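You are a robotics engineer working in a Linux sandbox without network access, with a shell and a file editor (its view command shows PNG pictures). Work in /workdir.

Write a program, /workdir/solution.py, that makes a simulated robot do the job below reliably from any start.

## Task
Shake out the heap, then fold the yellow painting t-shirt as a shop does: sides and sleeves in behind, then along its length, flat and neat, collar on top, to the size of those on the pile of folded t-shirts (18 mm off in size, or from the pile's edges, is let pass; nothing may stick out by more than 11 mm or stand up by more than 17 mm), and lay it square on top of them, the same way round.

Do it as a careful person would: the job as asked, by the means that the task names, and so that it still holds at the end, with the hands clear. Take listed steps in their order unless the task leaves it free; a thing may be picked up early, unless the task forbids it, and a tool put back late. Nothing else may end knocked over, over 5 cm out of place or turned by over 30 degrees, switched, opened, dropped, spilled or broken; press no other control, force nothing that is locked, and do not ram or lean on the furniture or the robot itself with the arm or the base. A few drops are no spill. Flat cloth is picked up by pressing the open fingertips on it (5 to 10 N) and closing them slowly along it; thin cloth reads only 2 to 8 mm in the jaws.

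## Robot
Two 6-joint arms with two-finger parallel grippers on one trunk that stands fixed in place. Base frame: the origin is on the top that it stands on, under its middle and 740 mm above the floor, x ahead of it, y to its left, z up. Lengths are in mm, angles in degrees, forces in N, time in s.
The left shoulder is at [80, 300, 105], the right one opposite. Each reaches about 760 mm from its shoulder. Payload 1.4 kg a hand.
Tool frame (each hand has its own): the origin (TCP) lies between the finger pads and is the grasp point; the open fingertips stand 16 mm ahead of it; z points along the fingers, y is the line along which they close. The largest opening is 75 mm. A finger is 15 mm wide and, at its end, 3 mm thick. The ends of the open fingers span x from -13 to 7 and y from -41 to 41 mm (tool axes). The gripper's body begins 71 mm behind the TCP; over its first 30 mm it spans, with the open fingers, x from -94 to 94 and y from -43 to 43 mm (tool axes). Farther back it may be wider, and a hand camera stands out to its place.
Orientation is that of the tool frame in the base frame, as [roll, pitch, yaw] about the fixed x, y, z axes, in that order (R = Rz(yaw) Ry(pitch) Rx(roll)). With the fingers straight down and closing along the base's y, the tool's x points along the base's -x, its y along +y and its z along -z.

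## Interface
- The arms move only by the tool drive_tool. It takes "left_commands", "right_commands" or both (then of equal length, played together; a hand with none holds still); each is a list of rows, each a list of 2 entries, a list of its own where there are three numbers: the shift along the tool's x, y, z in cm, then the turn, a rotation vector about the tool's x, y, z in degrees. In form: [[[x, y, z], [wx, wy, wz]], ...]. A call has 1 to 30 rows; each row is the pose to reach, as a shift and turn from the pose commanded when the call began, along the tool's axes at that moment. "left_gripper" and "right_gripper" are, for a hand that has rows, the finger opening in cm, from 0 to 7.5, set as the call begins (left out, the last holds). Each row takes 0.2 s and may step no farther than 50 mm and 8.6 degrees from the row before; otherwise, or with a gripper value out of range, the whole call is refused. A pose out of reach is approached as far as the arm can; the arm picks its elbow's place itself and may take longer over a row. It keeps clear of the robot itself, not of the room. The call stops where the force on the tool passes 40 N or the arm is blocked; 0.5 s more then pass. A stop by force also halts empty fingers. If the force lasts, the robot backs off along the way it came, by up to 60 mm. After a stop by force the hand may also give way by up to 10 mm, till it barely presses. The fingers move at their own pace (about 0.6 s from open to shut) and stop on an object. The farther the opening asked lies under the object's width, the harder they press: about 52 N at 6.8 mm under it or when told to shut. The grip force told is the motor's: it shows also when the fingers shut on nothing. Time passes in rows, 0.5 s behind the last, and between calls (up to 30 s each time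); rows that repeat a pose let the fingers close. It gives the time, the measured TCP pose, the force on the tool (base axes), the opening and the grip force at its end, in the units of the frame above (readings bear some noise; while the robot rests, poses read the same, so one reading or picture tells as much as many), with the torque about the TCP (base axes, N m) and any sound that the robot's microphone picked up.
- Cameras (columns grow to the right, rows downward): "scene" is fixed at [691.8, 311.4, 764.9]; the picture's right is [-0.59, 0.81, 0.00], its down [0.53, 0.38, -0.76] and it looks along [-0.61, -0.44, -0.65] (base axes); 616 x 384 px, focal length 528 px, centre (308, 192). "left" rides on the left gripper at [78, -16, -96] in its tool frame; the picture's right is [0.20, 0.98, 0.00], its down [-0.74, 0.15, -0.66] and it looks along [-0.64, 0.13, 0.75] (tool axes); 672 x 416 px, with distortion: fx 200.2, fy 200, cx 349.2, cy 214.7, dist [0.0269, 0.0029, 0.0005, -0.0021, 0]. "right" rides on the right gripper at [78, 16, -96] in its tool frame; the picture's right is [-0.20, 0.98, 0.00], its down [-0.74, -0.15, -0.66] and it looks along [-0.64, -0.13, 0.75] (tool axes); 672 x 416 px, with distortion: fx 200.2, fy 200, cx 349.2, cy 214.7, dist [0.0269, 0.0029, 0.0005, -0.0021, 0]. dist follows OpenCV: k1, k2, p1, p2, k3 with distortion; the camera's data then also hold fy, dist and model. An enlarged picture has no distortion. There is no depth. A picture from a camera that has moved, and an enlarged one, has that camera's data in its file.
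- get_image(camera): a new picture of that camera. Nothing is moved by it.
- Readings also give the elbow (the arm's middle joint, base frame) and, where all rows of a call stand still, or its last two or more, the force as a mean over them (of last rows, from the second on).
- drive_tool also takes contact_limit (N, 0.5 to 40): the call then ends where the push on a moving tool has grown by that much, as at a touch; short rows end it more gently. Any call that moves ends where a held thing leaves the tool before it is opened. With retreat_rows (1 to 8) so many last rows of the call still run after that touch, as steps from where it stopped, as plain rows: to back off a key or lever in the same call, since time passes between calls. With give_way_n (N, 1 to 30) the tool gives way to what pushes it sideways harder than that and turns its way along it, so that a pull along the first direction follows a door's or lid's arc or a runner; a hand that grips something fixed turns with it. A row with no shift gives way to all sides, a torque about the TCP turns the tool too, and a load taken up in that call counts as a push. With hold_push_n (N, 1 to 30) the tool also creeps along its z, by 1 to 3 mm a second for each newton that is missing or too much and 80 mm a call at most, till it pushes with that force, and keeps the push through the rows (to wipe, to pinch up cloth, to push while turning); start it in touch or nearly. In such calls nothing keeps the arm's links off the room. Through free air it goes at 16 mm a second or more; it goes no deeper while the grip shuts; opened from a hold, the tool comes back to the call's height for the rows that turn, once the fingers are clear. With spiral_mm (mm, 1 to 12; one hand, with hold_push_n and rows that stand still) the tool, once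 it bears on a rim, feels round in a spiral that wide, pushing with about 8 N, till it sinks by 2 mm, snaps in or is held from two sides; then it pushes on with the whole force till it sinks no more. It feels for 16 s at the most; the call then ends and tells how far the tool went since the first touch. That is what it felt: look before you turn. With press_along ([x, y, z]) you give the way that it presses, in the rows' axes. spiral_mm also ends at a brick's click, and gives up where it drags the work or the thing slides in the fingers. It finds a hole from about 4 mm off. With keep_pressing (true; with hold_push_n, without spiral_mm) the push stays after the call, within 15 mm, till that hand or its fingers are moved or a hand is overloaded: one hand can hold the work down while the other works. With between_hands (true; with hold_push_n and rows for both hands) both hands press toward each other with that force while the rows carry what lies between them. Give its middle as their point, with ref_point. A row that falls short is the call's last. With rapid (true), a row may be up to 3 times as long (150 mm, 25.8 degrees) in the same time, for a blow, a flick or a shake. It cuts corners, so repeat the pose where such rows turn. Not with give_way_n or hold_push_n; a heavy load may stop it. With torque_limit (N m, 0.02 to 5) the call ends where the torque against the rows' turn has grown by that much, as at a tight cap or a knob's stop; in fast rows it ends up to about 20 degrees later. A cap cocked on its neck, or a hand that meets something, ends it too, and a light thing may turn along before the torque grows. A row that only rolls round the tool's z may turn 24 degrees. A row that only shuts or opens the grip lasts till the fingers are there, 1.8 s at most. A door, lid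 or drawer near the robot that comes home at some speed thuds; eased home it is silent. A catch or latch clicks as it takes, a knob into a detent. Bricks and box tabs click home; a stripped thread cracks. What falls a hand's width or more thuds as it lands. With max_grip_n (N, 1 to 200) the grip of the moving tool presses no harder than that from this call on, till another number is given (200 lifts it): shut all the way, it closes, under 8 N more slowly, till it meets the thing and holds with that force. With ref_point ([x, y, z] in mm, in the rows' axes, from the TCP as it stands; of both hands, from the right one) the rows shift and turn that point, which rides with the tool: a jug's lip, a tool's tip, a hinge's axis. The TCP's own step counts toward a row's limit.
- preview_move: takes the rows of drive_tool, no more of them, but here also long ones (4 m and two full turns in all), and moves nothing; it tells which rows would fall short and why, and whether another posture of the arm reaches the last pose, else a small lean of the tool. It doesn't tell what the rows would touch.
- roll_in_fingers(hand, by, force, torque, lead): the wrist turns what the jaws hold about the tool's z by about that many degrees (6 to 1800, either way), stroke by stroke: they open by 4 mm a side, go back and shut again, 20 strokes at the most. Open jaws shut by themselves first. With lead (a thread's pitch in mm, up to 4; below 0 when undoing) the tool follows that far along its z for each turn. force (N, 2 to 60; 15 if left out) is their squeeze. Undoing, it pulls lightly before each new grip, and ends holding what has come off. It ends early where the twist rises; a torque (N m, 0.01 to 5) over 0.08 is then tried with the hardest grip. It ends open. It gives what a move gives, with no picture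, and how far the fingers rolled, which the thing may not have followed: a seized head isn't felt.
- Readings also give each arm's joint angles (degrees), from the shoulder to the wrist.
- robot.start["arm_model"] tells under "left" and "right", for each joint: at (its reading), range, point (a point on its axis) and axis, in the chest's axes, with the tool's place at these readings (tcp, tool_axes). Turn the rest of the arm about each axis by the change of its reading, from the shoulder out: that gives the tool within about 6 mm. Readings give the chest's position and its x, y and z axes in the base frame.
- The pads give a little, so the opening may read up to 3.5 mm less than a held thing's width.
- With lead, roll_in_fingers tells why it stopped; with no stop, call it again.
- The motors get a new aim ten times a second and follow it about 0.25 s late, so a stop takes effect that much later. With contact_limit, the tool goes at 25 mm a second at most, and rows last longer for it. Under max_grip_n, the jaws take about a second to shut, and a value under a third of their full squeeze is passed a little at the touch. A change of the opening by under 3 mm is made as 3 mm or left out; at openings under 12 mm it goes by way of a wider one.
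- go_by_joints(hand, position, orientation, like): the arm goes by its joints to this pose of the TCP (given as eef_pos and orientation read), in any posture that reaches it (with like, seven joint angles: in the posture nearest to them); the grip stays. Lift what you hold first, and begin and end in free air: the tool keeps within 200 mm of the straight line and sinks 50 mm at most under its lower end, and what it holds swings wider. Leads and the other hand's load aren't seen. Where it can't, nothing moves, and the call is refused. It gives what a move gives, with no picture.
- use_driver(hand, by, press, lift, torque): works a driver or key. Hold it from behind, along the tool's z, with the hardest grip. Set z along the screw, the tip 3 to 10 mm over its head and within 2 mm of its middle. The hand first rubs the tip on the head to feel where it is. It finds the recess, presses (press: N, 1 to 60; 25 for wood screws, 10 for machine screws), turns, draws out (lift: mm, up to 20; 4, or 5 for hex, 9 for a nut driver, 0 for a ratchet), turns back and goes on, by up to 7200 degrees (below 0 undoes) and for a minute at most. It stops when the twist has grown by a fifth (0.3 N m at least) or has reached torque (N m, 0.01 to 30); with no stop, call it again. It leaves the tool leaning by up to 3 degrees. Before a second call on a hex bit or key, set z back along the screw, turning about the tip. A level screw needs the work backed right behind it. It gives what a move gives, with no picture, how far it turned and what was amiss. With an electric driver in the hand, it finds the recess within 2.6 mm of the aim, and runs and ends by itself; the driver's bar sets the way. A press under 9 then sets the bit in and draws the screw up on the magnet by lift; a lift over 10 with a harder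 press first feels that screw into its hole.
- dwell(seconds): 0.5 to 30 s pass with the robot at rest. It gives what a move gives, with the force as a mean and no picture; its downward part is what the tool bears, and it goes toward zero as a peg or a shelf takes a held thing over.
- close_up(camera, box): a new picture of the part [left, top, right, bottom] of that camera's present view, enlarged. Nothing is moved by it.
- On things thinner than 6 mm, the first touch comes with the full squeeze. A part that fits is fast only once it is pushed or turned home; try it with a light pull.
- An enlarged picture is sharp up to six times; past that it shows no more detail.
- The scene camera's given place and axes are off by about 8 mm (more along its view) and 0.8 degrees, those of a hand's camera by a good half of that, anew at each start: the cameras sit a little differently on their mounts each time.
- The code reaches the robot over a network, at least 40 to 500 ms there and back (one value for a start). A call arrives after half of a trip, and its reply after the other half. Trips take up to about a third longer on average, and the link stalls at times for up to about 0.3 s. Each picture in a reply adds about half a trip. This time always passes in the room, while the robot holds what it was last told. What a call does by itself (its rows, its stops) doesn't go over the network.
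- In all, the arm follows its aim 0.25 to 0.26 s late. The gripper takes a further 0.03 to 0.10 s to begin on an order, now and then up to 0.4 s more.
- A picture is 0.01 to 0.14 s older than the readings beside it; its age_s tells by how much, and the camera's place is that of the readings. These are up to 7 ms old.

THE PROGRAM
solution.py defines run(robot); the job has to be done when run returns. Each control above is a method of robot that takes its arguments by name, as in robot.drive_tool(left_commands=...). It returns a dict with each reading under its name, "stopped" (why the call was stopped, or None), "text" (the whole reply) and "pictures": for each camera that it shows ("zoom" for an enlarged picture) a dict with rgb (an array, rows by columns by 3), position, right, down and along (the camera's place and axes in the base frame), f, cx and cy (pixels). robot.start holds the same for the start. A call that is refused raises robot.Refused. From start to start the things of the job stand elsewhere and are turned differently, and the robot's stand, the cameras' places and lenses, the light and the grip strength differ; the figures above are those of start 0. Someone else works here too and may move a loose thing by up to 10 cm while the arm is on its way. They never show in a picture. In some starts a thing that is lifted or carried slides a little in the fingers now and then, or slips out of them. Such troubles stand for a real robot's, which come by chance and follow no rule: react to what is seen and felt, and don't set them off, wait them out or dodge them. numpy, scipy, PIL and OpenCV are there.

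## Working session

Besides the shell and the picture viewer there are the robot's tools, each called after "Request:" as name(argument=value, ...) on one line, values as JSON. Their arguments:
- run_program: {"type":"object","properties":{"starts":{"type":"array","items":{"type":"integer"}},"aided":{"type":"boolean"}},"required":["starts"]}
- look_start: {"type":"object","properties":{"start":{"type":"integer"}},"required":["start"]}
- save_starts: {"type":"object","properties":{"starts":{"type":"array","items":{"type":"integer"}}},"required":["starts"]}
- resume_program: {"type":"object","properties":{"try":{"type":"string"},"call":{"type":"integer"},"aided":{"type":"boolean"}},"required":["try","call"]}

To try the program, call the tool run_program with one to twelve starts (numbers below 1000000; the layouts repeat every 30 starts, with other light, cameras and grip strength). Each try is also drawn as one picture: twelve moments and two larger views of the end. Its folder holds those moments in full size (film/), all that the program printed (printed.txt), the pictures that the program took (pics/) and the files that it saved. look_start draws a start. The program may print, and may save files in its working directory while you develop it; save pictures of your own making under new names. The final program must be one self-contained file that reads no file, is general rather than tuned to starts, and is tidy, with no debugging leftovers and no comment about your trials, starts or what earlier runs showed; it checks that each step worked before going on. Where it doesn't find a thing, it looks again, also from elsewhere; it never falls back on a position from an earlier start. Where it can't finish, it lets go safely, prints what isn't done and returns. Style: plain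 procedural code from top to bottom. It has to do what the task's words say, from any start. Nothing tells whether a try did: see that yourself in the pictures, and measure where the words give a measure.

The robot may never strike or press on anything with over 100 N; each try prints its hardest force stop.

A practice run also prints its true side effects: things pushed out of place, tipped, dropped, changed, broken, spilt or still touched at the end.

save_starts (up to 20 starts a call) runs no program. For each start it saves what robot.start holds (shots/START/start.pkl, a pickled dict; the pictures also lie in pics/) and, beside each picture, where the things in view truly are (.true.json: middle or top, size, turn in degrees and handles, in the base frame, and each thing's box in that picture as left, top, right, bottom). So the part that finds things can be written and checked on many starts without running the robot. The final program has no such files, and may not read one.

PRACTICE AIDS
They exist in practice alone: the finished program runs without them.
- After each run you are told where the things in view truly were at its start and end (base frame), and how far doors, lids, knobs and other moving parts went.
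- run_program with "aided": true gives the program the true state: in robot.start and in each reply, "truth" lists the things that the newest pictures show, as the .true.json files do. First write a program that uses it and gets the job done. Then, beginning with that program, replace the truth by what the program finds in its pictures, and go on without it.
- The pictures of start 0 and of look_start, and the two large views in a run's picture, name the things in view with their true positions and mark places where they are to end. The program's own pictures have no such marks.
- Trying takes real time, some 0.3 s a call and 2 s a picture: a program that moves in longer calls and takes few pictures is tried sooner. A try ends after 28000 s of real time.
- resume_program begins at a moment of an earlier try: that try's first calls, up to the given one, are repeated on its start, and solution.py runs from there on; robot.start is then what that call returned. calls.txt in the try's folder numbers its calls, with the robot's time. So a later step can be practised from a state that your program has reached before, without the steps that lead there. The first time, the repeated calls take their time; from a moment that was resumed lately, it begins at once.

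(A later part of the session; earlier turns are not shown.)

```bash
cd /workdir; ls; ls tools; wc -l tools/*.py; cat mk.sh; cat tools/lib1.py
```

```text
mk.sh
pics
runs
shots
solution.py
start0
tools
view
data.py
dev.py
exp.py
exp010.py
exp013.py
exp015.py
exp018.py
exp019.py
exp020.py
fake.py
hang.py
hang2.py
kin.py
last.sh
lib0.py
lib1.py
lib2.py
lib3.py
lib4.py
lib5.py
manh.py
mkpk.py
mont.py
ov.py
pstat.py
pv.py
sheet.py
st.py
sv.py
transl.py
views.py
views2.py
views3.py
zz.py
    14 tools/data.py
    29 tools/dev.py
   208 tools/exp.py
   221 tools/exp010.py
   149 tools/exp013.py
   166 tools/exp015.py
   200 tools/exp018.py
   222 tools/exp019.py
   208 tools/exp020.py
    43 tools/fake.py
    48 tools/hang.py
    57 tools/hang2.py
    33 tools/kin.py
   123 tools/lib0.py
   271 tools/lib1.py
   215 tools/lib2.py
   190 tools/lib3.py
    72 tools/lib4.py
    93 tools/lib5.py
    50 tools/manh.py
     6 tools/mkpk.py
    14 tools/mont.py
    18 tools/ov.py
    19 tools/pstat.py
    15 tools/pv.py
    17 tools/sheet.py
    36 tools/st.py
    20 tools/sv.py
    24 tools/transl.py
    36 tools/views.py
    17 tools/views2.py
    37 tools/views3.py
    15 tools/zz.py
  2886 total
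cd /workdir; cat tools/lib1.py tools/lib2.py tools/lib3.py tools/lib4.py tools/lib5.py tools/dev.py tools/exp.py > solution.py
import time
import numpy as np
import cv2
from scipy.ndimage import gaussian_filter1d, maximum_filter1d
from scipy.spatial.transform import Rotation as Rot

HANDS = ("left", "right")
JOINTS = [0, 1, 3, 4, 5, 6]
TIP = 16
S = {}


def log(*a):
    with open("log.txt", "a") as f:
        print(*a, file=f)


def turn(axis, angle):
    k = np.array([[0, -axis[2], axis[1]], [axis[2], 0, -axis[0]], [-axis[1], axis[0], 0]])
    return np.eye(3) + np.sin(angle) * k + (1 - np.cos(angle)) * k @ k


def rotvec(R):
    return Rot.from_matrix(R).as_rotvec()


def fk(h, q):
    m = S["arm"][h]
    R, t, axes, points = np.eye(3), np.zeros(3), [], []
    for k in range(6):
        axes.append(R @ m["axis"][k])
        points.append(R @ m["point"][k] + t)
        Q = turn(m["axis"][k], np.radians(q[k] - m["at"][k]))
        t = t + R @ (m["point"][k] - Q @ m["point"][k])
        R = R @ Q
    return R @ m["tcp"] + t, R @ m["tool"], np.array(axes), np.array(points)


def link_angles(m, p, R):
    """Closed-form angles of the six links for tool poses (any leading shape), and how far the arm is stretched."""
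    wrist = p + R @ m["wrist"] - m["point"][0] * [1, 1, 0]
    az = np.arctan2(wrist[..., 1], wrist[..., 0])
    out = np.stack([np.cos(az), np.sin(az), 0 * az], -1)
    side = np.cross([0, 0, 1], out)
    hinge = np.cross(R[..., 2], side)
    hinge = hinge / np.maximum(np.linalg.norm(hinge, axis=-1, keepdims=True), 1e-9)
    link = np.cross(side, hinge)
    fore, upper, short = m["lengths"]
    r = np.sum((wrist - short * link) * out, -1) - m["shoulder"]
    z = (wrist - short * link)[..., 2] - m["point"][1][2]
    d = np.hypot(r, z)
    a2 = np.arctan2(r, z) - np.arccos(np.clip((upper ** 2 + d * d - fore ** 2) / (2 * upper * d), -1, 1))
    a3 = np.arccos(np.clip((d * d - upper ** 2 - fore ** 2) / (2 * upper * fore), -1, 1))
    a4 = np.pi / 2 - np.arctan2(link[..., 2], np.sum(link * out, -1)) - a2 - a3
    a5 = np.arcsin(np.sum(R[..., 2] * side, -1))
    a6 = np.arctan2(np.sum(hinge * R[..., 1], -1), -np.sum(hinge * R[..., 0], -1))
    return np.degrees(np.stack([az, a2, a3, a4, a5, a6], -1)), d / (upper + fore)


def ik(h, p, R):
    """Joint angles for tool poses, and their least margin to the joints' limits in degrees."""
    m = S["arm"][h]
    angles, stretch = link_angles(m, p, R)
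    q = m["at"] + m["sign"] * ((angles - m["angles"] + 180) % 360 - 180)
    margin = np.minimum(q - m["range"][:, 0], m["range"][:, 1] - q).min(-1)
    return q, np.minimum(margin, (0.999 - stretch) * 400)


def base_az(h, p):
    b = S["arm"][h]["point"][0]
    return np.degrees(np.arctan2(p[1] - b[1], p[0] - b[0]))


def ori(yaw, tilt=0, roll=0):
    """Fingers down, leaning by tilt toward yaw; with no roll the jaws close across that direction."""
    return Rot.from_euler("ZYZ", [yaw, 180 - tilt, roll], degrees=True).as_matrix()


def within_reach(h, p, R, margin=5):
    """The orientation nearest to R, leaned outward from the shoulder, that the arm can take at p."""
    az = np.radians(base_az(h, p))
    leans = Rot.from_rotvec(np.radians(np.arange(0, 131))[:, None] * [np.sin(az), -np.cos(az), 0]).as_matrix() @ R
    margins = ik(h, p, leans)[1]
    return leans[np.argmax(margins >= min(margin, margins.max()))]


def pose(h):
    r = S["last"]
    return np.array(r[h + "_eef_pos"], float), Rot.from_euler("xyz", r[h + "_orientation"], degrees=True).as_matrix()


def joints(h):
    return np.array(S["last"][h + "_joint angles"], float)[JOINTS]


def show(tag=""):
    r = S["last"]
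    s = "%s t=%.1f/%.0f" % (tag, r["clock"], time.time() - S["t0"])
    for h in HANDS:
        p, R = pose(h)
        if np.abs(p - S.get("p" + h, 0)).max() > .8 or abs(r[h + "_opening"] - S.get("o" + h, 0)) > .8:
            s += " | %s %s e%s/%.0f tilt%.0f F%s o%.1f g%.0f" % (h[0], p.round().astype(int), (S["cmd"][h][0] - p).round().astype(int), np.degrees(np.linalg.norm(rotvec(S["cmd"][h][1].T @ R))), np.degrees(np.arccos(-R[2, 2])), np.round(r[h + "_ft_force"]).astype(int), r[h + "_opening"], r[h + "_finger_force"])
        S["p" + h], S["o" + h] = p, r[h + "_opening"]
    s += " c%.0f" % clearance({h: joints(h) for h in HANDS})
    log(s, "STOP " + str(r["stopped"]) if r["stopped"] else "")
    extra = [l for l in r["text"].splitlines() if not l.startswith(("stops so far", "left_", "right_", "left joints", "right joints", "clock", "chest", "truth"))]
    if extra:
        log("     ", " ".join(extra)[:300])


def drive(paths, grip=None, tag="", **options):
    n = max(len(v) for v in paths.values())
    paths = {h: list(v) + [v[-1]] * (n - len(v)) for h, v in paths.items()}
    for first in range(0, n, 30):
        args = {}
        for h, poses in paths.items():
            p0, R0 = S["cmd"][h]
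            args[h + "_commands"] = [[(R0.T @ (p - p0) / 10).tolist(), np.degrees(rotvec(R0.T @ R)).tolist()] for p, R in poses[first:first + 30]]
            g = grip.get(h) if isinstance(grip, dict) else grip
            if g is not None:
                args[h + "_gripper"] = g / 10
        S["last"] = S["robot"].drive_tool(**args, **options)
        for h, poses in paths.items():
            S["cmd"][h] = poses[first:first + 30][-1]
        show(tag)
        cut_short = S["last"]["stopped"] or "out of reach" in S["last"]["text"]
        if cut_short or "hold_push_n" in options:
            settle(paths)
        if cut_short:
            return False
    return True


def settle(hands):
    for h in hands:
        S["cmd"][h] = pose(h)


def follow(curves, step=40, swing=7.5, hold=0, samples=40, **options):
    """Moves the hands together along curves s -> pose, in the fewest rows that keep to step and swing."""
    grid = np.linspace(0, 1, samples + 1)
    dense = {h: [c(s) for s in grid] for h, c in curves.items()}
    cost = np.full(samples, 1e-6)
    for poses in dense.values():
        p, R = np.array([a[0] for a in poses]), Rot.from_matrix([a[1] for a in poses])
        cost = np.maximum.reduce([cost, np.linalg.norm(np.diff(p, axis=0), axis=1) / step, np.degrees((R[:-1].inv() * R[1:]).magnitude()) / swing])
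    total = np.r_[0, np.cumsum(cost)]
    n = int(np.ceil(total[-1]))
    at = np.interp(np.minimum(np.arange(1, n + 1 + hold), n) * total[-1] / n, total, np.arange(samples + 1))
    first = np.minimum(at.astype(int), samples - 1)
    return drive({h: [between(d[i], d[i + 1], a - i) for i, a in zip(first, at)] for h, d in dense.items()}, **options)


def between(a, b, s):
    return a[0] + s * (b[0] - a[0]), a[1] @ Rot.from_rotvec(s * rotvec(a[1].T @ b[1])).as_matrix()


def aim(h, p, R):
    """The pose to command so that the fingertips are truly at p, turned as near to R as the arm allows."""
    p = np.asarray(p, float)
    error = tool_error(h, ik(h, p - TIP * R[:, 2], within_reach(h, p - TIP * R[:, 2], R))[0])
    p = p - TIP * (error @ within_reach(h, p - TIP * R[:, 2], error.T @ R))[:, 2]
    return p, within_reach(h, p, error.T @ R)


def fingertips(h):
    p, R = pose(h)
    return p + TIP * (tool_error(h, joints(h)) @ R)[:, 2]


def hull_spheres(h, q):
    p, R, _, points = fk(h, q)
    hand = np.array([[0, 0, 0, 22], [0, 0, -45, 35], [50, 0, -90, 46], [0, 0, -95, 46], [-50, 0, -90, 46], [-44, 0, -150, 48], [85, 0, -100, 35]], float)
    links = [np.r_[a + s * (b - a), 48] for a, b in ((points[1], points[2]), (points[2], points[3])) for s in (0.25, 0.5, 0.75, 1)]
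    return np.vstack([np.c_[p + hand[:, :3] @ R.T, hand[:, 3]], links, np.r_[p + R @ S["arm"][h]["wrist"], 50]])


def clearance(q):
    a, b = (hull_spheres(h, q[h]) for h in HANDS)
    return (np.linalg.norm(a[:, None, :3] - b[:, :3], axis=2) - a[:, None, 3] - b[:, 3]).min()


def move(*stations, rows=None, **options):
    """Straight pieces through stations, each a dict hand -> (place, orientation); with rows, at least one row to each."""
    if rows:
        paths = {h: [S["cmd"][h]] for h in stations[0]}
        for station in stations:
            goals = {h: aim(h, *g) for h, g in station.items()}
            n = int(1 + max(max(np.linalg.norm(g[0] - paths[h][-1][0]) / 48, np.linalg.norm(rotvec(g[1].T @ paths[h][-1][1])) / 0.145) for h, g in goals.items()))
            for h, g in goals.items():
                paths[h] += [between(paths[h][-1], g, (k + 1) / n) for k in range(n)]
        return drive({h: p[1:] for h, p in paths.items()}, **{k: v for k, v in options.items() if k not in ("step", "swing")})

    def curve(h):
        way = [S["cmd"][h]] + [aim(h, *st[h]) for st in stations]

        def at(s):
            i = min(int(s * len(stations)), len(stations) - 1)
            p, R = between(way[i], way[i + 1], s * len(stations) - i)
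            return p, within_reach(h, p, R, 3) if s > 0 else R
        return at
    return follow({h: curve(h) for h in stations[0]}, samples=8 * len(stations), **options)


def joint_line(h, q1):
    start, q0 = S["cmd"][h], joints(h)
    p0, R0 = fk(h, q0)[:2]
    dp, w = start[0] - p0, rotvec(R0.T @ start[1])

    def curve(s):
        p, R = fk(h, q0 + s * (np.asarray(q1) - q0))[:2]
        return p + (1 - s) * dp, R @ Rot.from_rotvec((1 - s) * w).as_matrix()
    return curve


def resync(hands):
    """In free air a hand rests near its command; a wide gap means that the command was lost track of."""
    settle([h for h in hands if np.linalg.norm(S["cmd"][h][0] - pose(h)[0]) > 7 or np.linalg.norm(rotvec(S["cmd"][h][1].T @ pose(h)[1])) > 0.035])


def swing_to(goals, step=70, swing=16, **options):
    resync(goals)
    curves = {h: joint_line(h, ik(h, *aim(h, *g))[0] if len(g) == 2 else g) for h, g in goals.items()}
    return follow(curves, step=step, swing=swing, rapid=True, **options)


def still(hands, n=1, **options):
    return drive({h: [S["cmd"][h]] * n for h in hands}, **options)


def truth(r=None, name="yellow"):
    t = (r or S["last"]).get("truth")
    t = [x for x in t or [] if name in x["name"]]
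    return t[0] if t else None


def tr():
    t = truth()
    if t is None:
        return None
    log("   T", np.int32(t["own_corners"]).tolist(), np.int32(t["neck"]).tolist(), t["lies_open"], t["top_z"])
    return np.array(t["own_corners"])


def begin(robot):
    S.update(robot=robot, last=robot.start, t0=time.time(), arm={})
    if "arm_model" not in robot.start:
        import pickle
        robot.start["arm_model"] = pickle.load(open("/workdir/shots/%d/start.pkl" % (start_no() % 30), "rb"))["arm_model"]
    chest = np.array([0, 0, round(robot.start["chest position"][2])])
    for h in HANDS:
        m = robot.start["arm_model"][h]
        axis = np.array(m["axis"], float)[JOINTS]
        S["arm"][h] = dict(at=np.array(m["at"], float)[JOINTS], range=np.array(m["range"], float)[JOINTS],
                           axis=axis / np.linalg.norm(axis, axis=1)[:, None], point=np.array(m["point"], float)[JOINTS] + chest,
                           tcp=np.array(m["tcp"], float) + chest, tool=Rot.from_matrix(np.array(m["tool_axes"]).T).as_matrix())
        m = S["arm"][h]
        point, axis = m["point"], m["axis"]
        wrist = point[5] + axis[5] * ((point[4] - point[5]) @ axis[5])
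        m["wrist"] = m["tool"].T @ (wrist - m["tcp"])
        m["shoulder"] = np.linalg.norm((point[1] - point[0])[:2])
        m["lengths"] = np.linalg.norm([point[3] - point[2], point[2] - point[1], wrist - point[3]], axis=1)
        m["angles"] = link_angles(m, m["tcp"], m["tool"])[0]
        m["sign"] = np.sign([axis[0][2], 1, 1, 1, axis[4] @ np.cross(m["tool"][:, 2], axis[1]), axis[5] @ m["tool"][:, 2]])
    S["cmd"] = {h: pose(h) for h in HANDS}
    S["offsets"] = {h: np.zeros(6) for h in HANDS}


def start_no():
    import os
    return int(os.getcwd().split("start")[-1].split("_")[0])
```

```bash
cd /workdir; cat tools/lib2.py
```

```text
# ---------------------------------------------------------------- cameras

FINGERS = {"left": [(283, 172), (295, 172), (298, 300), (300, 325), (385, 325), (394, 190), (414, 190), (520, 340), (520, 416), (135, 416), (135, 300)],
           "right": [(280, 196), (298, 196), (312, 315), (395, 315), (392, 176), (408, 176), (528, 290), (528, 416), (174, 416), (174, 345)]}
OVERVIEW = {"left": np.array([-1., -8, 66, 81, 47, 99]), "right": np.array([0., -5, 67, 83, 51, 95])}
SPREAD = np.radians([1.0, 3, 3, 3.5, 0.4, 0.4])
X0, Y0, CELL, SHAPE = 680, 660, 2.0, (370, 570)


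def pixel_rays(pic, uv):
    K = np.array([[pic["f"], 0, pic["cx"]], [0, pic.get("fy", pic["f"]), pic["cy"]], [0, 0, 1]])
    xy = cv2.undistortPoints(np.asarray(uv, float).reshape(-1, 1, 2) + 0.5, K, np.asarray(pic.get("dist", np.zeros(5)), float)).reshape(-1, 2)
    d = np.c_[xy, np.ones(len(xy))] @ pic["axes"].T
    return d / np.linalg.norm(d, axis=1)[:, None]


def project(pic, points):
    d = (points - pic["position"]) @ pic["axes"]
    z = np.maximum(d[..., 2], 1e-3)
    x, y = np.clip(d[..., 0] / z, -9, 9), np.clip(d[..., 1] / z, -9, 9)
    k = pic.get("dist", np.zeros(5))
    r2 = x * x + y * y
    g = 1 + k[0] * r2 + k[1] * r2 * r2
    u = pic["cx"] - 0.5 + pic["f"] * (x * g + 2 * k[2] * x * y + k[3] * (r2 + 2 * x * x))
    v = pic["cy"] - 0.5 + pic.get("fy", pic["f"]) * (y * g + k[2] * (r2 + 2 * y * y) + 2 * k[3] * x * y)
    return u.astype(np.float32), v.astype(np.float32)


def finger_mask(h):
    return cv2.dilate(cv2.fillPoly(np.zeros((416, 672), np.uint8), [np.array(FINGERS[h])], 1), disc(4)) > 0


def edge_planes(pic):
    grey = cv2.cvtColor(pic["rgb"], cv2.COLOR_RGB2GRAY)
    found = cv2.createLineSegmentDetector(cv2.LSD_REFINE_STD, 0.8, 0.8, 1.2).detect((255 * (grey / 255) ** 0.6).astype(np.uint8))[0]
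    ends = np.zeros((0, 4)) if found is None else found.reshape(-1, 4)
    rgb = pic["rgb"].astype(float)
    skip = cv2.dilate((pic["blocked"] | is_yellow(rgb) | is_red(rgb)).astype(np.uint8), np.ones((9, 9), np.uint8))
    u, v = np.clip((ends[:, :2] + ends[:, 2:]) / 2, 0, [grey.shape[1] - 1, grey.shape[0] - 1]).astype(int).T
    ends = ends[(np.linalg.norm(ends[:, :2] - ends[:, 2:], axis=1) > 18) & (skip[v, u] == 0)]
    if not len(ends):
        return np.zeros((0, 3)), np.zeros(0)
    normals = np.cross(pixel_rays(pic, ends[:, :2]), pixel_rays(pic, ends[:, 2:]))
    size = np.linalg.norm(normals, axis=1)
    return normals / size[:, None], size


def error_axes(h, q):
    p, R, axes, points = fk(h, q)
    sag = axes[1] * np.radians(0.003) * (np.linalg.norm((p - points[0])[:2]) - 400)
    return np.c_[axes[0], axes[1], axes[4], R[:, 2], R[:, 0], R[:, 1]], sag


def square_up(views, x, spread, rounds=12):
    for k in range(rounds):
        H, g, score = np.diag(spread ** -2.0), -x / spread ** 2, 0
        for normals, size, basis, fixed in views:
            m = normals @ Rot.from_rotvec(basis @ x + fixed).as_matrix().T
            nearest = np.abs(m).argmin(1)
            r = m[np.arange(len(m)), nearest]
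            sigma = (0.002 + 0.0012 / size) * (1 + 3 * 0.6 ** k)
            w = 1 / sigma ** 2 / (1 + (r / sigma / 2) ** 2) ** 2
            J = np.cross(m, np.eye(3)[nearest]) @ basis
            H, g = H + J.T @ (J * w[:, None]), g - J.T @ (w * r)
            score += np.sum(np.minimum(size, 0.5) * np.exp(-(r / 0.012) ** 2))
        x = x + np.linalg.solve(H, g)
    return x, score - 0.03 * np.sum((x / spread) ** 2)


def calibrate(h):
    views = S["edges"][h]
    grid = np.radians(np.arange(-9, 9.1, 1.0))
    tries = np.zeros((len(grid) ** 3, 6))
    tries[:, 1:4] = np.stack(np.meshgrid(grid, grid, grid), -1).reshape(-1, 3)
    score = 0
    for normals, size, basis, fixed in views:
        R = Rot.from_rotvec(tries @ basis.T + fixed).as_matrix()
        r = np.abs(R @ normals.T).min(1)
        score = score + np.exp(-(r / 0.018) ** 2) @ np.minimum(size, 0.5)
    S["offsets"][h] = max((square_up(views, tries[i], SPREAD) for i in np.argsort(-score)[:8]), key=lambda t: t[1])[0]


def tool_error(h, q):
    basis, sag = error_axes(h, q)
    return Rot.from_rotvec(basis[:, :4] @ S["offsets"][h][:4] + sag).as_matrix()


def prepare(cam, pic):
    pic = dict(pic, cam=cam, position=np.array(pic["position"], float))
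    pic["axes"] = Rot.from_matrix(np.array([pic["right"], pic["down"], pic["along"]]).T).as_matrix()
    pic["blocked"] = finger_mask(cam) if cam in HANDS and "dist" in pic else np.zeros(pic["rgb"].shape[:2], bool)
    return pic


def note_edges(h, pic=None):
    pic = prepare(h, pic or S["robot"].get_image(camera=h)["pictures"][h])
    S["edges"][h].append(edge_planes(pic) + error_axes(h, joints(h)))
    return pic


def correct(h, pic, refine=True):
    basis, sag = error_axes(h, joints(h))
    w = basis @ S["offsets"][h] + sag
    if refine:
        w = w + square_up([edge_planes(pic) + (np.eye(3), w)], np.zeros(3), np.radians([0.3] * 3), 6)[0]
    R, tcp = Rot.from_rotvec(w).as_matrix(), pose(h)[0]
    return dict(pic, axes=R @ pic["axes"], position=tcp + R @ (pic["position"] - tcp))


def photo(h):
    r = S["robot"].get_image(camera=h)
    if r.get("truth"): S["last"]["truth"] = r["truth"]
    return correct(h, prepare(h, r["pictures"][h]))


def is_yellow(rgb):
    r, g, b = np.moveaxis(rgb + 3.0, -1, 0)
    return (b < 0.52 * g) & (g > 0.6 * r) & (g < 0.98 * r) & (g > 25)


def is_red(rgb):
    r, g, b = np.moveaxis(rgb + 3.0, -1, 0)
    return (g < 0.58 * r) & (b < 0.58 * r) & (b > 0.55 * g) & (r > 60)


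def cells(z=0):
    x, y = np.meshgrid(X0 - CELL * np.arange(SHAPE[0]), Y0 - CELL * np.arange(SHAPE[1]), indexing="ij")
    return np.stack([x, y, np.full(SHAPE, float(z))], -1)


def to_cell(p):
    p = np.asarray(p, float)
    return np.stack([(Y0 - p[..., 1]) / CELL, (X0 - p[..., 0]) / CELL], -1)


def from_cell(c):
    c = np.asarray(c, float)
    return np.stack([X0 - CELL * c[..., 1], Y0 - CELL * c[..., 0]], -1)


def plan_view(pic, z=3):
    u, v = project(pic, cells(z))
    free = (~pic["blocked"]).astype(np.uint8)
    free[:4], free[-2:], free[:, :2], free[:, -2:] = 0, 0, 0, 0
    return cv2.remap(pic["rgb"], u, v, cv2.INTER_LINEAR), cv2.remap(free, u, v, cv2.INTER_NEAREST) > 0


def keep(name, thing):
    import pickle
    S["n"] = S.get("n", 0) + 1
    pickle.dump(thing, open("%02d_%s.pkl" % (S["n"], name), "wb"))


def merge(pics, z=3):
    """Plan picture and the shirt's outline: what every camera that sees a spot takes for the shirt."""
    yes, no, colour, weight = np.zeros(SHAPE, bool), np.zeros(SHAPE, bool), 0, 0
    for pic in pics:
        rgb, free = plan_view(pic, z)
        own = fill(is_yellow(rgb.astype(float)) & free)
        yes, no = yes | own, no | (free & ~own)
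        colour, weight = colour + rgb * free[..., None].astype(float), weight + free[..., None]
    mask = cv2.morphologyEx((yes & ~no).astype(np.uint8), cv2.MORPH_CLOSE, disc(4))
    return (colour / np.maximum(weight, 1)).astype(np.uint8), fill(mask)


def disc(r):
    return cv2.getStructuringElement(cv2.MORPH_ELLIPSE, (2 * r + 1, 2 * r + 1))


def fill(mask):
    """The largest blob, with its holes filled."""
    outlines = cv2.findContours(mask.astype(np.uint8), cv2.RETR_EXTERNAL, cv2.CHAIN_APPROX_NONE)[0]
    return cv2.drawContours(np.zeros(mask.shape, np.uint8), sorted(outlines, key=cv2.contourArea)[-1:], -1, 1, -1) > 0


def outline(mask):
    return from_cell(max(cv2.findContours(mask.astype(np.uint8), cv2.RETR_EXTERNAL, cv2.CHAIN_APPROX_NONE)[0], key=len)[:, 0])


def overview(name="view"):
    for attempt in range(4):
        arrived = swing_to(OVERVIEW, grip=75, hold=1, tag="overview")
        if arrived and all(np.abs(joints(h) - OVERVIEW[h]).max() < 4 for h in HANDS):
            break
        if arrived:
            continue
        for h in HANDS:
            p, R = fk(h, [0, 10, 65, 70, 90, 0])[:2]
            S["last"] = S["robot"].go_by_joints(hand=h, position=p.tolist(), orientation=Rot.from_matrix(R).as_euler("xyz", degrees=True).tolist())
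            show("home")
        settle(HANDS)
    pics = [photo(h) for h in HANDS]
    rgb, mask = merge(pics)
    keep(name, (pics, S["last"].get("truth"), S.get("held")))
    cv2.imwrite("%02d_%s.png" % (S["n"], name), rgb[20:350, 150:550, ::-1])
    log("VIEW", S["n"], name, "area %.2f" % (mask.sum() * CELL ** 2 / 175000))
    tr()
    return rgb, mask


def set_up_cameras():
    S["edges"] = {h: [] for h in HANDS}
    for h in HANDS:
        note_edges(h, S["robot"].start["pictures"][h])
    for q in ({h: np.array([0., 0, 65, 70, 90, s * -80]) for h, s in zip(HANDS, (1, 1))}, {h: np.array([0., 0, 65, 70, 90, 0]) for h in HANDS}, OVERVIEW):
        swing_to(q, hold=1, tag="calib")
        for h in HANDS:
            note_edges(h)
    for h in HANDS:
        calibrate(h)
        log("offsets", h, np.degrees(S["offsets"][h]).round(1))
```

```bash
cd /workdir; cat tools/lib3.py
```

```text
# ---------------------------------------------------------------- handling the cloth

P = dict(opening=36, inset=20, quick=False)


def unit(v):
    return np.asarray(v, float) / max(np.linalg.norm(v), 1e-9)


def heading(v):
    return np.degrees(np.arctan2(v[1], v[0]))


def way(angle):
    return np.array([np.cos(np.radians(angle)), np.sin(np.radians(angle))])


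def hand_yaw(h, p, jaw, later=0):
    """Of the two turns of the hand that close the jaws along jaw, the one that leaves the wrist most room."""
    az = base_az(h, p) - later / 2
    return az + (jaw - 90 - az + 90) % 180 - 90


def leaning(yaw, lean=(0, 0)):
    """The hand turned by yaw, its fingers pointing down and, by as many degrees as lean is long, along lean."""
    return Rot.from_rotvec([lean[1], -lean[0], 0], degrees=True).as_matrix() @ ori(yaw)


def easy_lean(h, p, yaw, lean):
    """As much of the lean as the arm can give at p without strain."""
    for share in (1, 0.8, 0.6, 0.4, 0.2):
        R = leaning(yaw, share * np.asarray(lean, float))
        q, margin = ik(h, p - TIP * R[:, 2], within_reach(h, p - TIP * R[:, 2], R))
        if margin > 4 and q[1] > -55 and abs(q[0]) < 95 and q[2] < 160:
            return R
    return ori(yaw)


def opening(h):
    return S["last"][h + "_opening"]


def holds(h):
    return 0.9 < opening(h) < 30


def pinch(targets, z=0, width=None, draw=None):
    """Presses the open fingertips on the cloth, shuts them and tells which hands hold; hand -> (place, orientation)."""
    def at(height):
        return {h: (np.r_[p, z + height], R) for h, (p, R) in targets.items()}
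    if not swing_to(at(75), grip=width or P["opening"], hold=1, tag="over"):
        return []
    for h in targets:
        S["cmd"][h] = (S["cmd"][h][0] + [0.7, 0.7, 0] * (pose(h)[0] - S["cmd"][h][0]), S["cmd"][h][1])
    move(at(32), at(12), at(5), at(-1), step=45, swing=8, rows=4, tag="press")
    if draw:
        drive({h: [(S["cmd"][h][0] + np.r_[draw[h], 0] * k / 3, S["cmd"][h][1]) for k in (1, 2, 3)] for h in targets}, grip=0, tag="shut")
    elif P["quick"]:
        drive({h: [S["cmd"][h]] * 6 + [(S["cmd"][h][0] + [0, 0, 10], S["cmd"][h][1])] for h in targets}, grip=0, tag="shut")
    else:
        still(targets, 1, grip=0, tag="shut")
    return [h for h in targets if holds(h)]


def true_turn(h):
    return tool_error(h, joints(h)) @ S["cmd"][h][1]


def let_go(hands, away=(0, 0, 70), width=None):
    still(hands, 1, grip=width or P["opening"], tag="open")
    move({h: (fingertips(h) + away, true_turn(h)) for h in hands}, step=45, tag="off")


def shake(hands, d=(-110, 0, -20), n=2):
    def curve(h, p0, R0):
        def at(s):
            p = p0 + np.array(d) * np.sin(s * n * np.pi) ** 2
            return p, within_reach(h, p, R0, 3)
        return at
    follow({h: curve(h, *S["cmd"][h]) for h in hands}, step=np.linalg.norm(d) / 1.95, swing=22, rapid=True, tag="shake")


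def lag():
    return sum(s * (S["cmd"][h][0] - pose(h)[0])[1] for h, s in zip(HANDS, (1, -1)))


def swivel_of(grips):
    return (90 - heading(grips["left"][0] - grips["right"][0]) + 180) % 360 - 180


def spread_out(grips, lay, y=-40):
    """Lifts the shirt by two places, draws it taut, shakes it and drags it out on the table."""
    swivel = swivel_of(grips)
    yaws = {h: hand_yaw(h, p, jaw, swivel) for h, (p, jaw) in grips.items()}
    got = pinch({h: (p, ori(yaws[h])) for h, (p, jaw) in grips.items()})
    half = np.linalg.norm(grips["left"][0] - grips["right"][0]) / 2 - 10
    yaws = {h: np.clip(yaws[h] + swivel, *limits) for h, limits in zip(HANDS, ((-70, 45), (-45, 70)))}

    def pair(x, z, shift=0, angle=0):
        if not angle:
            x = max(x, 60 + np.sqrt(max((138 + z / 6) ** 2 - (300 - abs(y) - half) ** 2, 0)))
        return {h: (np.r_[[x, y + shift] + s * half * way(90 + angle), z], ori(max(yaws[h] + angle, base_az(h, [x, y]) - 90))) for h, s in zip(HANDS, (1, -1))}

    def both():
        return all(holds(h) for h in HANDS)
    if got:
        move({h: (np.r_[grips[h][0], 60], true_turn(h)) for h in HANDS}, grip=0, step=45, tag="lift")
    if both():
        move(pair(340, 200), pair(380, 380), step=48, swing=8.2, tag="up")
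    while both() and lag() < 12 and half < 265:
        half += 20 if lay != "out" else 28
        move(pair(380, 380), hold=1, tag="stretch")
    if both():
        half -= max(lag() - 8, 0) / 2
        log("half", half)
        move(pair(380, 440 if lay == "out" else 505), step=48, swing=8.2, tag="high")
        shake(HANDS)
    path = {"in": [(570, 490), (570, 330), (440, 150), (260, 70), (170, 40), (110, 8)],
            "out": [(220, 420), (220, 330), (350, 150), (505, 8)],
            "aside": [(350, 480, -60, -45), (345, 330, -50, -65), (345, 140, 20, -85), (340, 8, 90, -90)]}[lay]
    if both():
        move(*[pair(*station) for station in path], step=48, swing=8.2, tag="lay")
    got = [h for h in HANDS if holds(h)]
    S["held"] = {h: fingertips(h)[:2] for h in got}
    if len(got) == 1:
        hang_out(got[0])
    else:
        if got and lag() > 6 and lay != "aside":
            half -= lag() / 2
            move(pair(*path[-1]), tag="slack")
        let_go(HANDS)
    return len(got) == 2


def stand_aside(h):
    swing_to({h: np.array([-25., 0, 65, 70, 90, 0])}, grip=75, tag="aside")


def hang_out(h):
    """Lifts the shirt by one place, shakes it and drags it out across the table."""
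    side = 1 if h == "left" else -1
    stand_aside(HANDS[h == "left"])
    move({h: ([320, -60, 300], ori(-side * 50))}, {h: ([320, -130 * side - 60, 510], ori(-side * 50))}, step=48, swing=8.2, tag="up")
    shake([h], (0, 110 * side, -20))
    end = np.array([320, -60 + 220 * side, 10])
    move({h: ([320, -60 - 150 * side, 400], ori(-side * 50))}, {h: ([320, -60 + 10 * side, 150], ori(-side * 40))}, {h: (end, ori(-side * 20))}, step=48, swing=8.2, tag="lay")
    S["held"] = {h: end[:2]}
    let_go([h])


def grip_at(mask, p, inset=20, across=True):
    """Where and how to pinch the shirt at the part of its outline nearest to p: (place, direction of the jaws)."""
    points, edge = mask_points(mask), outline(mask)
    p = edge[np.argmin(np.linalg.norm(edge - p, axis=1))]
    near = points[np.linalg.norm(points - p, axis=1) < 50]
    d = unit(near.mean(0) - p)
    narrow = len(near) * CELL ** 2 < 1500
    return p + (inset + 5 * narrow) * d, heading(d) + 90 * (narrow or not across)


def can_pinch(h, p, yaw):
    p_tool, R = aim(h, np.r_[p, 0], ori(yaw))
    q, margin = ik(h, p_tool, R)
    return q if margin >= 3 and R[2, 2] < -0.82 and p[0] < 535 and np.linalg.norm(p - S["arm"][h]["point"][0][:2]) > 128 else None


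def room_for(grips):
    """The least clearance between the arms on their way to two grips; far below zero where one is out of reach."""
    swivel = swivel_of(grips)
    q = {h: can_pinch(h, p, hand_yaw(h, p, jaw, swivel)) for h, (p, jaw) in grips.items()}
    if abs(swivel) > 115 or any(v is None for v in q.values()):
        return -100
    return min(clearance({h: OVERVIEW[h] + s * (q[h] - OVERVIEW[h]) for h in HANDS}) for s in (0.5, 0.75, 0.9, 1))


def two_grips(mask, left, right):
    for inset in (P["inset"], P["inset"] + 15):
        for across in ((True, True), (True, False), (False, True), (False, False)):
            grips = {h: grip_at(mask, p, inset, a) for h, p, a in zip(HANDS, (left, right), across)}
            grips = {h: (p, jaw if np.linalg.norm(p - S["arm"][h]["point"][0][:2]) < 510 else base_az(h, p) + 90) for h, (p, jaw) in grips.items()}
            if room_for(grips) > 55:
                return grips
    return None


def either_way(mask, a, b):
    a, b = sorted((a, b), key=lambda p: -p[1])
    return two_grips(mask, a, b) or two_grips(mask, b, a)
```

```bash
cd /workdir; cat tools/lib4.py tools/lib5.py tools/dev.py
```

```text
# ---------------------------------------------------------------- reading the shirt's outline

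def even(edge, step=4.0):
    """The outline in even steps, anticlockwise as seen from above."""
    if np.sum(edge[:, 0] * np.roll(edge[:, 1], -1) - edge[:, 1] * np.roll(edge[:, 0], -1)) < 0:
        edge = edge[::-1]
    edge = gaussian_filter1d(edge, 1.5, axis=0, mode="wrap")
    loop = np.vstack([edge, edge[:1]])
    s = np.r_[0, np.cumsum(np.linalg.norm(np.diff(loop, axis=0), axis=1))]
    at = np.arange(0, s[-1] - step / 2, step)
    return np.c_[np.interp(at, s, loop[:, 0]), np.interp(at, s, loop[:, 1])]


def corner_indices(edge, span=9, least=32):
    before, after = edge - np.roll(edge, span, 0), np.roll(edge, -span, 0) - edge
    bend = (heading(after.T) - heading(before.T) + 180) % 360 - 180
    return np.flatnonzero((bend > least) & (bend >= maximum_filter1d(bend, 13, mode="wrap")))


def find_hem(mask, allowed):
    """The straight end with two square corners and parallel sides: (misfit, corner, corner), the shirt to the left."""
    edge = even(outline(mask))
    n, best = len(edge), (np.inf, None, None)
    corners = corner_indices(edge)
    for i in corners:
        for j in corners:
            width, steps = np.linalg.norm(edge[j] - edge[i]), (j - i) % n
            if not 230 < width < 385 or steps * 4 > 1.35 * width or not allowed(edge[i], edge[j]):
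                continue
            along = (edge[j] - edge[i]) / width
            inward = np.array([-along[1], along[0]])
            bow = np.sqrt(np.mean(((edge[(i + np.arange(steps)) % n] - edge[i]) @ inward) ** 2))
            cost, slopes = (bow / 14) ** 2 + (max(340 - width, 0) / 60) ** 2, []
            for k, sign in ((i, -1), (j, 1)):
                side = edge[(k + sign * np.arange(5, 42)) % n] - edge[k]
                d = unit(side[-8:].mean(0) - side[:8].mean(0))
                slopes.append(np.degrees(np.arctan2(d @ along, d @ inward)))
                cost += (np.std(side @ [-d[1], d[0]]) / 6) ** 2
            cost += (np.mean(slopes) / 18) ** 2 + ((slopes[1] - slopes[0]) / 25) ** 2
            if cost < best[0]:
                best = (cost, edge[i], edge[j])
    return best


def mask_points(mask):
    return from_cell(np.argwhere(mask)[:, ::-1])


def paint_area(rgb, mask):
    """How much of the blue and green paint on the shirt's front is in view, in square millimetres."""
    inner = cv2.erode(mask.astype(np.uint8), disc(8)) > 0
    r, g, b = np.moveaxis(rgb + 3.0, -1, 0)
    return np.sum(inner & (g / r > np.median((g / r)[mask]) + 0.16)) * CELL ** 2


def shirt_frame(mask, a, b):
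    """The middle of the hem, the axes across and along the body, and the body's half width."""
    edge, origin = even(outline(mask)), (a + b) / 2
    axes = np.array([way(heading(a - b)), way(heading(b - a) + 90)])
    for _ in range(3):
        u, v = axes @ (edge - origin).T
        sides = [(s * u > 60) & (v > 45) & (v < 230) for s in (1, -1)]
        if min(side.sum() for side in sides) < 15:
            return None
        lines = np.array([np.polyfit(v[side], u[side], 1) for side in sides])
        slope, offset = lines.mean(0)
        origin = origin + offset * axes[0] + np.median(v[(np.abs(u - offset) < 80) & (v < 120)]) * axes[1]
        along = unit(axes[1] + slope * axes[0])
        axes = np.array([way(heading(along) + 90), along])
    return origin, axes, np.polyval(lines[0] - lines[1], 140) / 2


# Half of the flat shirt, across and along from the middle of its hem, and its hem corners, cuffs and shoulders.
HALF = np.array([(0, 0), (172, 0), (172, 285), (222, 272), (268, 362), (176, 462), (58, 486), (0, 470)], np.float32)
MARKS = np.array([(172, 0), (-172, 0), (255, 335), (-255, 335), (176, 455), (-176, 455)], float)
# How near a hold by two of these marks (or by any other place, last) comes to a flat shirt.
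WORTH = np.array([[0.0, 1.0, 0.5, 0.3, 0.5, 0.3, 0.15],
                  [1.0, 0.0, 0.3, 0.5, 0.3, 0.5, 0.15],
                  [0.5, 0.3, 0.0, 0.7, 0.0, 0.6, 0.2],
                  [0.3, 0.5, 0.7, 0.0, 0.6, 0.0, 0.2],
                  [0.5, 0.3, 0.0, 0.6, 0.0, 0.5, 0.15],
                  [0.3, 0.5, 0.6, 0.0, 0.5, 0.0, 0.15],
                  [0.15, 0.15, 0.2, 0.2, 0.15, 0.15, 0.05]])


def pattern(step, least, most):
    """Places on the flat shirt that lie between least and most from its edge."""
    shape = np.vstack([HALF, HALF[-2:0:-1] * np.float32([-1, 1])])
    grid = np.stack(np.meshgrid(np.arange(-270.0, 271, step), np.arange(0.0, 490, step)), -1).reshape(-1, 2)
    return grid[[least <= cv2.pointPolygonTest(shape, tuple(p), True) < most for p in grid]]


def hung(points, a, b, span, depth):
    """Where places of the flat shirt come to lie, along and below the line of two grips, when it hangs by a and b."""
    e, length = unit(b - a), np.linalg.norm(b - a)
    along, below = (points - a) @ e, (points - a) @ [-e[1], e[0]]
    beyond = along - np.clip(along, 0, length)
    return np.c_[(along - beyond) * span / length + 0.4 * beyond, depth * np.sqrt(below ** 2 + 0.7 * beyond ** 2)]


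def creases(rgb, mask):
    inner = cv2.erode(mask.astype(np.uint8), disc(4))
    return np.minimum(cv2.morphologyEx(np.log(rgb[..., 0] + np.float32(10)), cv2.MORPH_BLACKHAT, disc(3)), 0.3) * inner, inner.astype(np.float32)


def guess_marks(rgb, mask, corners, held):
    """Fits the hanging pattern to a shirt that was laid down from two grips: the likely places of its marks, with weights."""
    start, span = held["left"], np.linalg.norm(held["right"] - held["left"])
    e = unit(held["right"] - start)
    axes = np.array([e, np.sign((mask_points(mask).mean(0) - start) @ [e[1], -e[0]]) * np.array([e[1], -e[0]])])
    grid = np.float32(to_cell(start + np.stack(np.meshgrid(np.arange(-120, 720, 10), np.arange(-10, 550, 10)), -1) @ axes))
    seen = cv2.remap(mask.astype(np.uint8), grid, None, cv2.INTER_NEAREST)
    seen[0] = 0
    dark, inner = (cv2.GaussianBlur(im, (0, 0), 5) for im in creases(rgb, mask))
    rough = cv2.remap(dark / (inner + 0.05), grid, None, cv2.INTER_LINEAR)
    rough = (rough - rough[seen > 0].mean()) / rough[seen > 0].std() * seen

    def draw(points):
        im = np.zeros(seen.shape, np.uint8)
        im[tuple(np.clip(np.int32(np.round((points + [120, 10]) / 10)), 0, [83, 55]).T[::-1])] = 1
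        return cv2.morphologyEx(im, cv2.MORPH_CLOSE, np.ones((3, 3), np.uint8)) > 0

    def distance(im):
        return np.minimum(cv2.distanceTransform(np.uint8(im == 0), cv2.DIST_L2, 3), 6)
    cloth, spots, outside = pattern(10, 2, 999), pattern(27, 4, 40), distance(seen)
    sleeve = np.abs(cloth[:, 0]) > 176
    costs, places = [], []
    for a in spots[spots[:, 0] >= 0]:
        for b in spots[np.abs(np.linalg.norm(spots - a, axis=1) - span) < 62]:
            for depth in (0.7, 0.8, 0.9):
                points, marks = hung(cloth, a, b, span, depth), start + hung(MARKS, a, b, span, depth) @ axes
                body, upper = draw(points[~sleeve]), draw(points[sleeve | (cloth[:, 1] > 330)])
                costs.append(2.5 * outside[body & ~upper].sum() + (outside - 1.2 * rough)[upper].sum() + 1.35 * distance(body | upper)[seen > 0].sum()
                             + 1.9 * np.minimum(np.linalg.norm(marks[:2, None] - corners, axis=2).min(1), 70).sum()
                             + 0.4 * abs(np.linalg.norm(b - a) - span) + 870 * depth)
                places.append(marks)
    if not costs:
        return np.zeros((0, 6, 2)), np.zeros(0)
    best = np.argsort(costs)[:150]
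    weights = np.exp((min(costs) - np.array(costs)[best]) / 100)
    return np.array(places)[best], weights / weights.sum()


def promising_pairs(rgb, mask, held):
    """Pairs of the outline's corners, the best to lift by first: (chance that they are the hem's, corner, corner)."""
    edge = even(outline(mask))
    corners = edge[corner_indices(edge, 9, 35)]
    hull = cv2.approxPolyDP(cv2.convexHull(edge.astype(np.float32)), 12, True)[:, 0]
    corners = np.array(list(corners) + [p for p in hull if not any(np.linalg.norm(p - c) < 40 for c in corners)], float)
    gaps = np.linalg.norm(corners[:, None] - corners, axis=2)
    worth, hem = 0.2 * gaps / 500, 0 * gaps
    if len(held) == 2:
        places, weights = guess_marks(rgb, mask, corners, held)
        away = np.linalg.norm(places[:, None] - corners[:, None], axis=3)
        near = np.exp(-(away / 75) ** 2 - (away - away.min(1, keepdims=True)) / 25)
        share = np.concatenate([near, np.full(near.shape[:2] + (1,), 0.12)], 2)
        share /= share.sum(2, keepdims=True)
        worth = 0.3 * worth + np.einsum("k,kia,ab,kjb->ij", weights, share, WORTH, share, optimize=True)
        hem = np.einsum("k,ki,kj->ij", weights, share[..., 0], share[..., 1])
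        again = np.linalg.norm(corners[:, None] - list(held.values()), axis=2).min(1) < 70
        worth[np.ix_(again, again)] *= 0.3
    order = sorted(zip(*np.nonzero(np.triu(gaps > 230))), key=lambda ij: -worth[ij])
    return [(hem[i, j] + hem[j, i], corners[i], corners[j]) for i, j in order]


STEREO = {"left": np.array([6., -7, 82, 82, 60, 98]), "right": np.array([-12., -12, 88, 82, 54, 89])}
PILE = {"left": np.array([-76., -11, 87, 82, 65, 104]), "right": np.array([36., 26, 54, 82, 40, 112])}


def zoom_on(h, box, z=15):
    pic = photo(h)
    x, y = np.meshgrid(box[:2], box[2:])
    u, v = project(pic, np.c_[x.ravel(), y.ravel(), [z] * 4])
    rect = [int(max(u.min(), 0)), int(max(v.min(), 0)), int(min(u.max(), 672)), int(min(v.max(), 416))]
    return pic, correct(h, prepare(h, S["robot"].close_up(camera=h, box=rect)["pictures"]["zoom"]), False)


def stereo(name, box=(50, 580, -190, 110), where=STEREO, z=15):
    assert swing_to(where, grip=75, hold=1, tag="stereo")
    pics, zooms = zip(*[zoom_on(h, box, z) for h in HANDS])
    keep("st_" + name, (zooms, box, z, pics))
    log("STEREO", S["n"], name)
    tr()
    return merge(pics, z)


def resume(source):
    for line in open("/workdir/runs/%s_start%d/log.txt" % (source, start_no())):
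        if line.startswith("offsets"):
            S["offsets"][line.split()[1]] = np.radians(np.array(line.split("[")[1].strip("]\n").split(), float))
            log(line.strip())
    log("wall", time.strftime("%X"))
```

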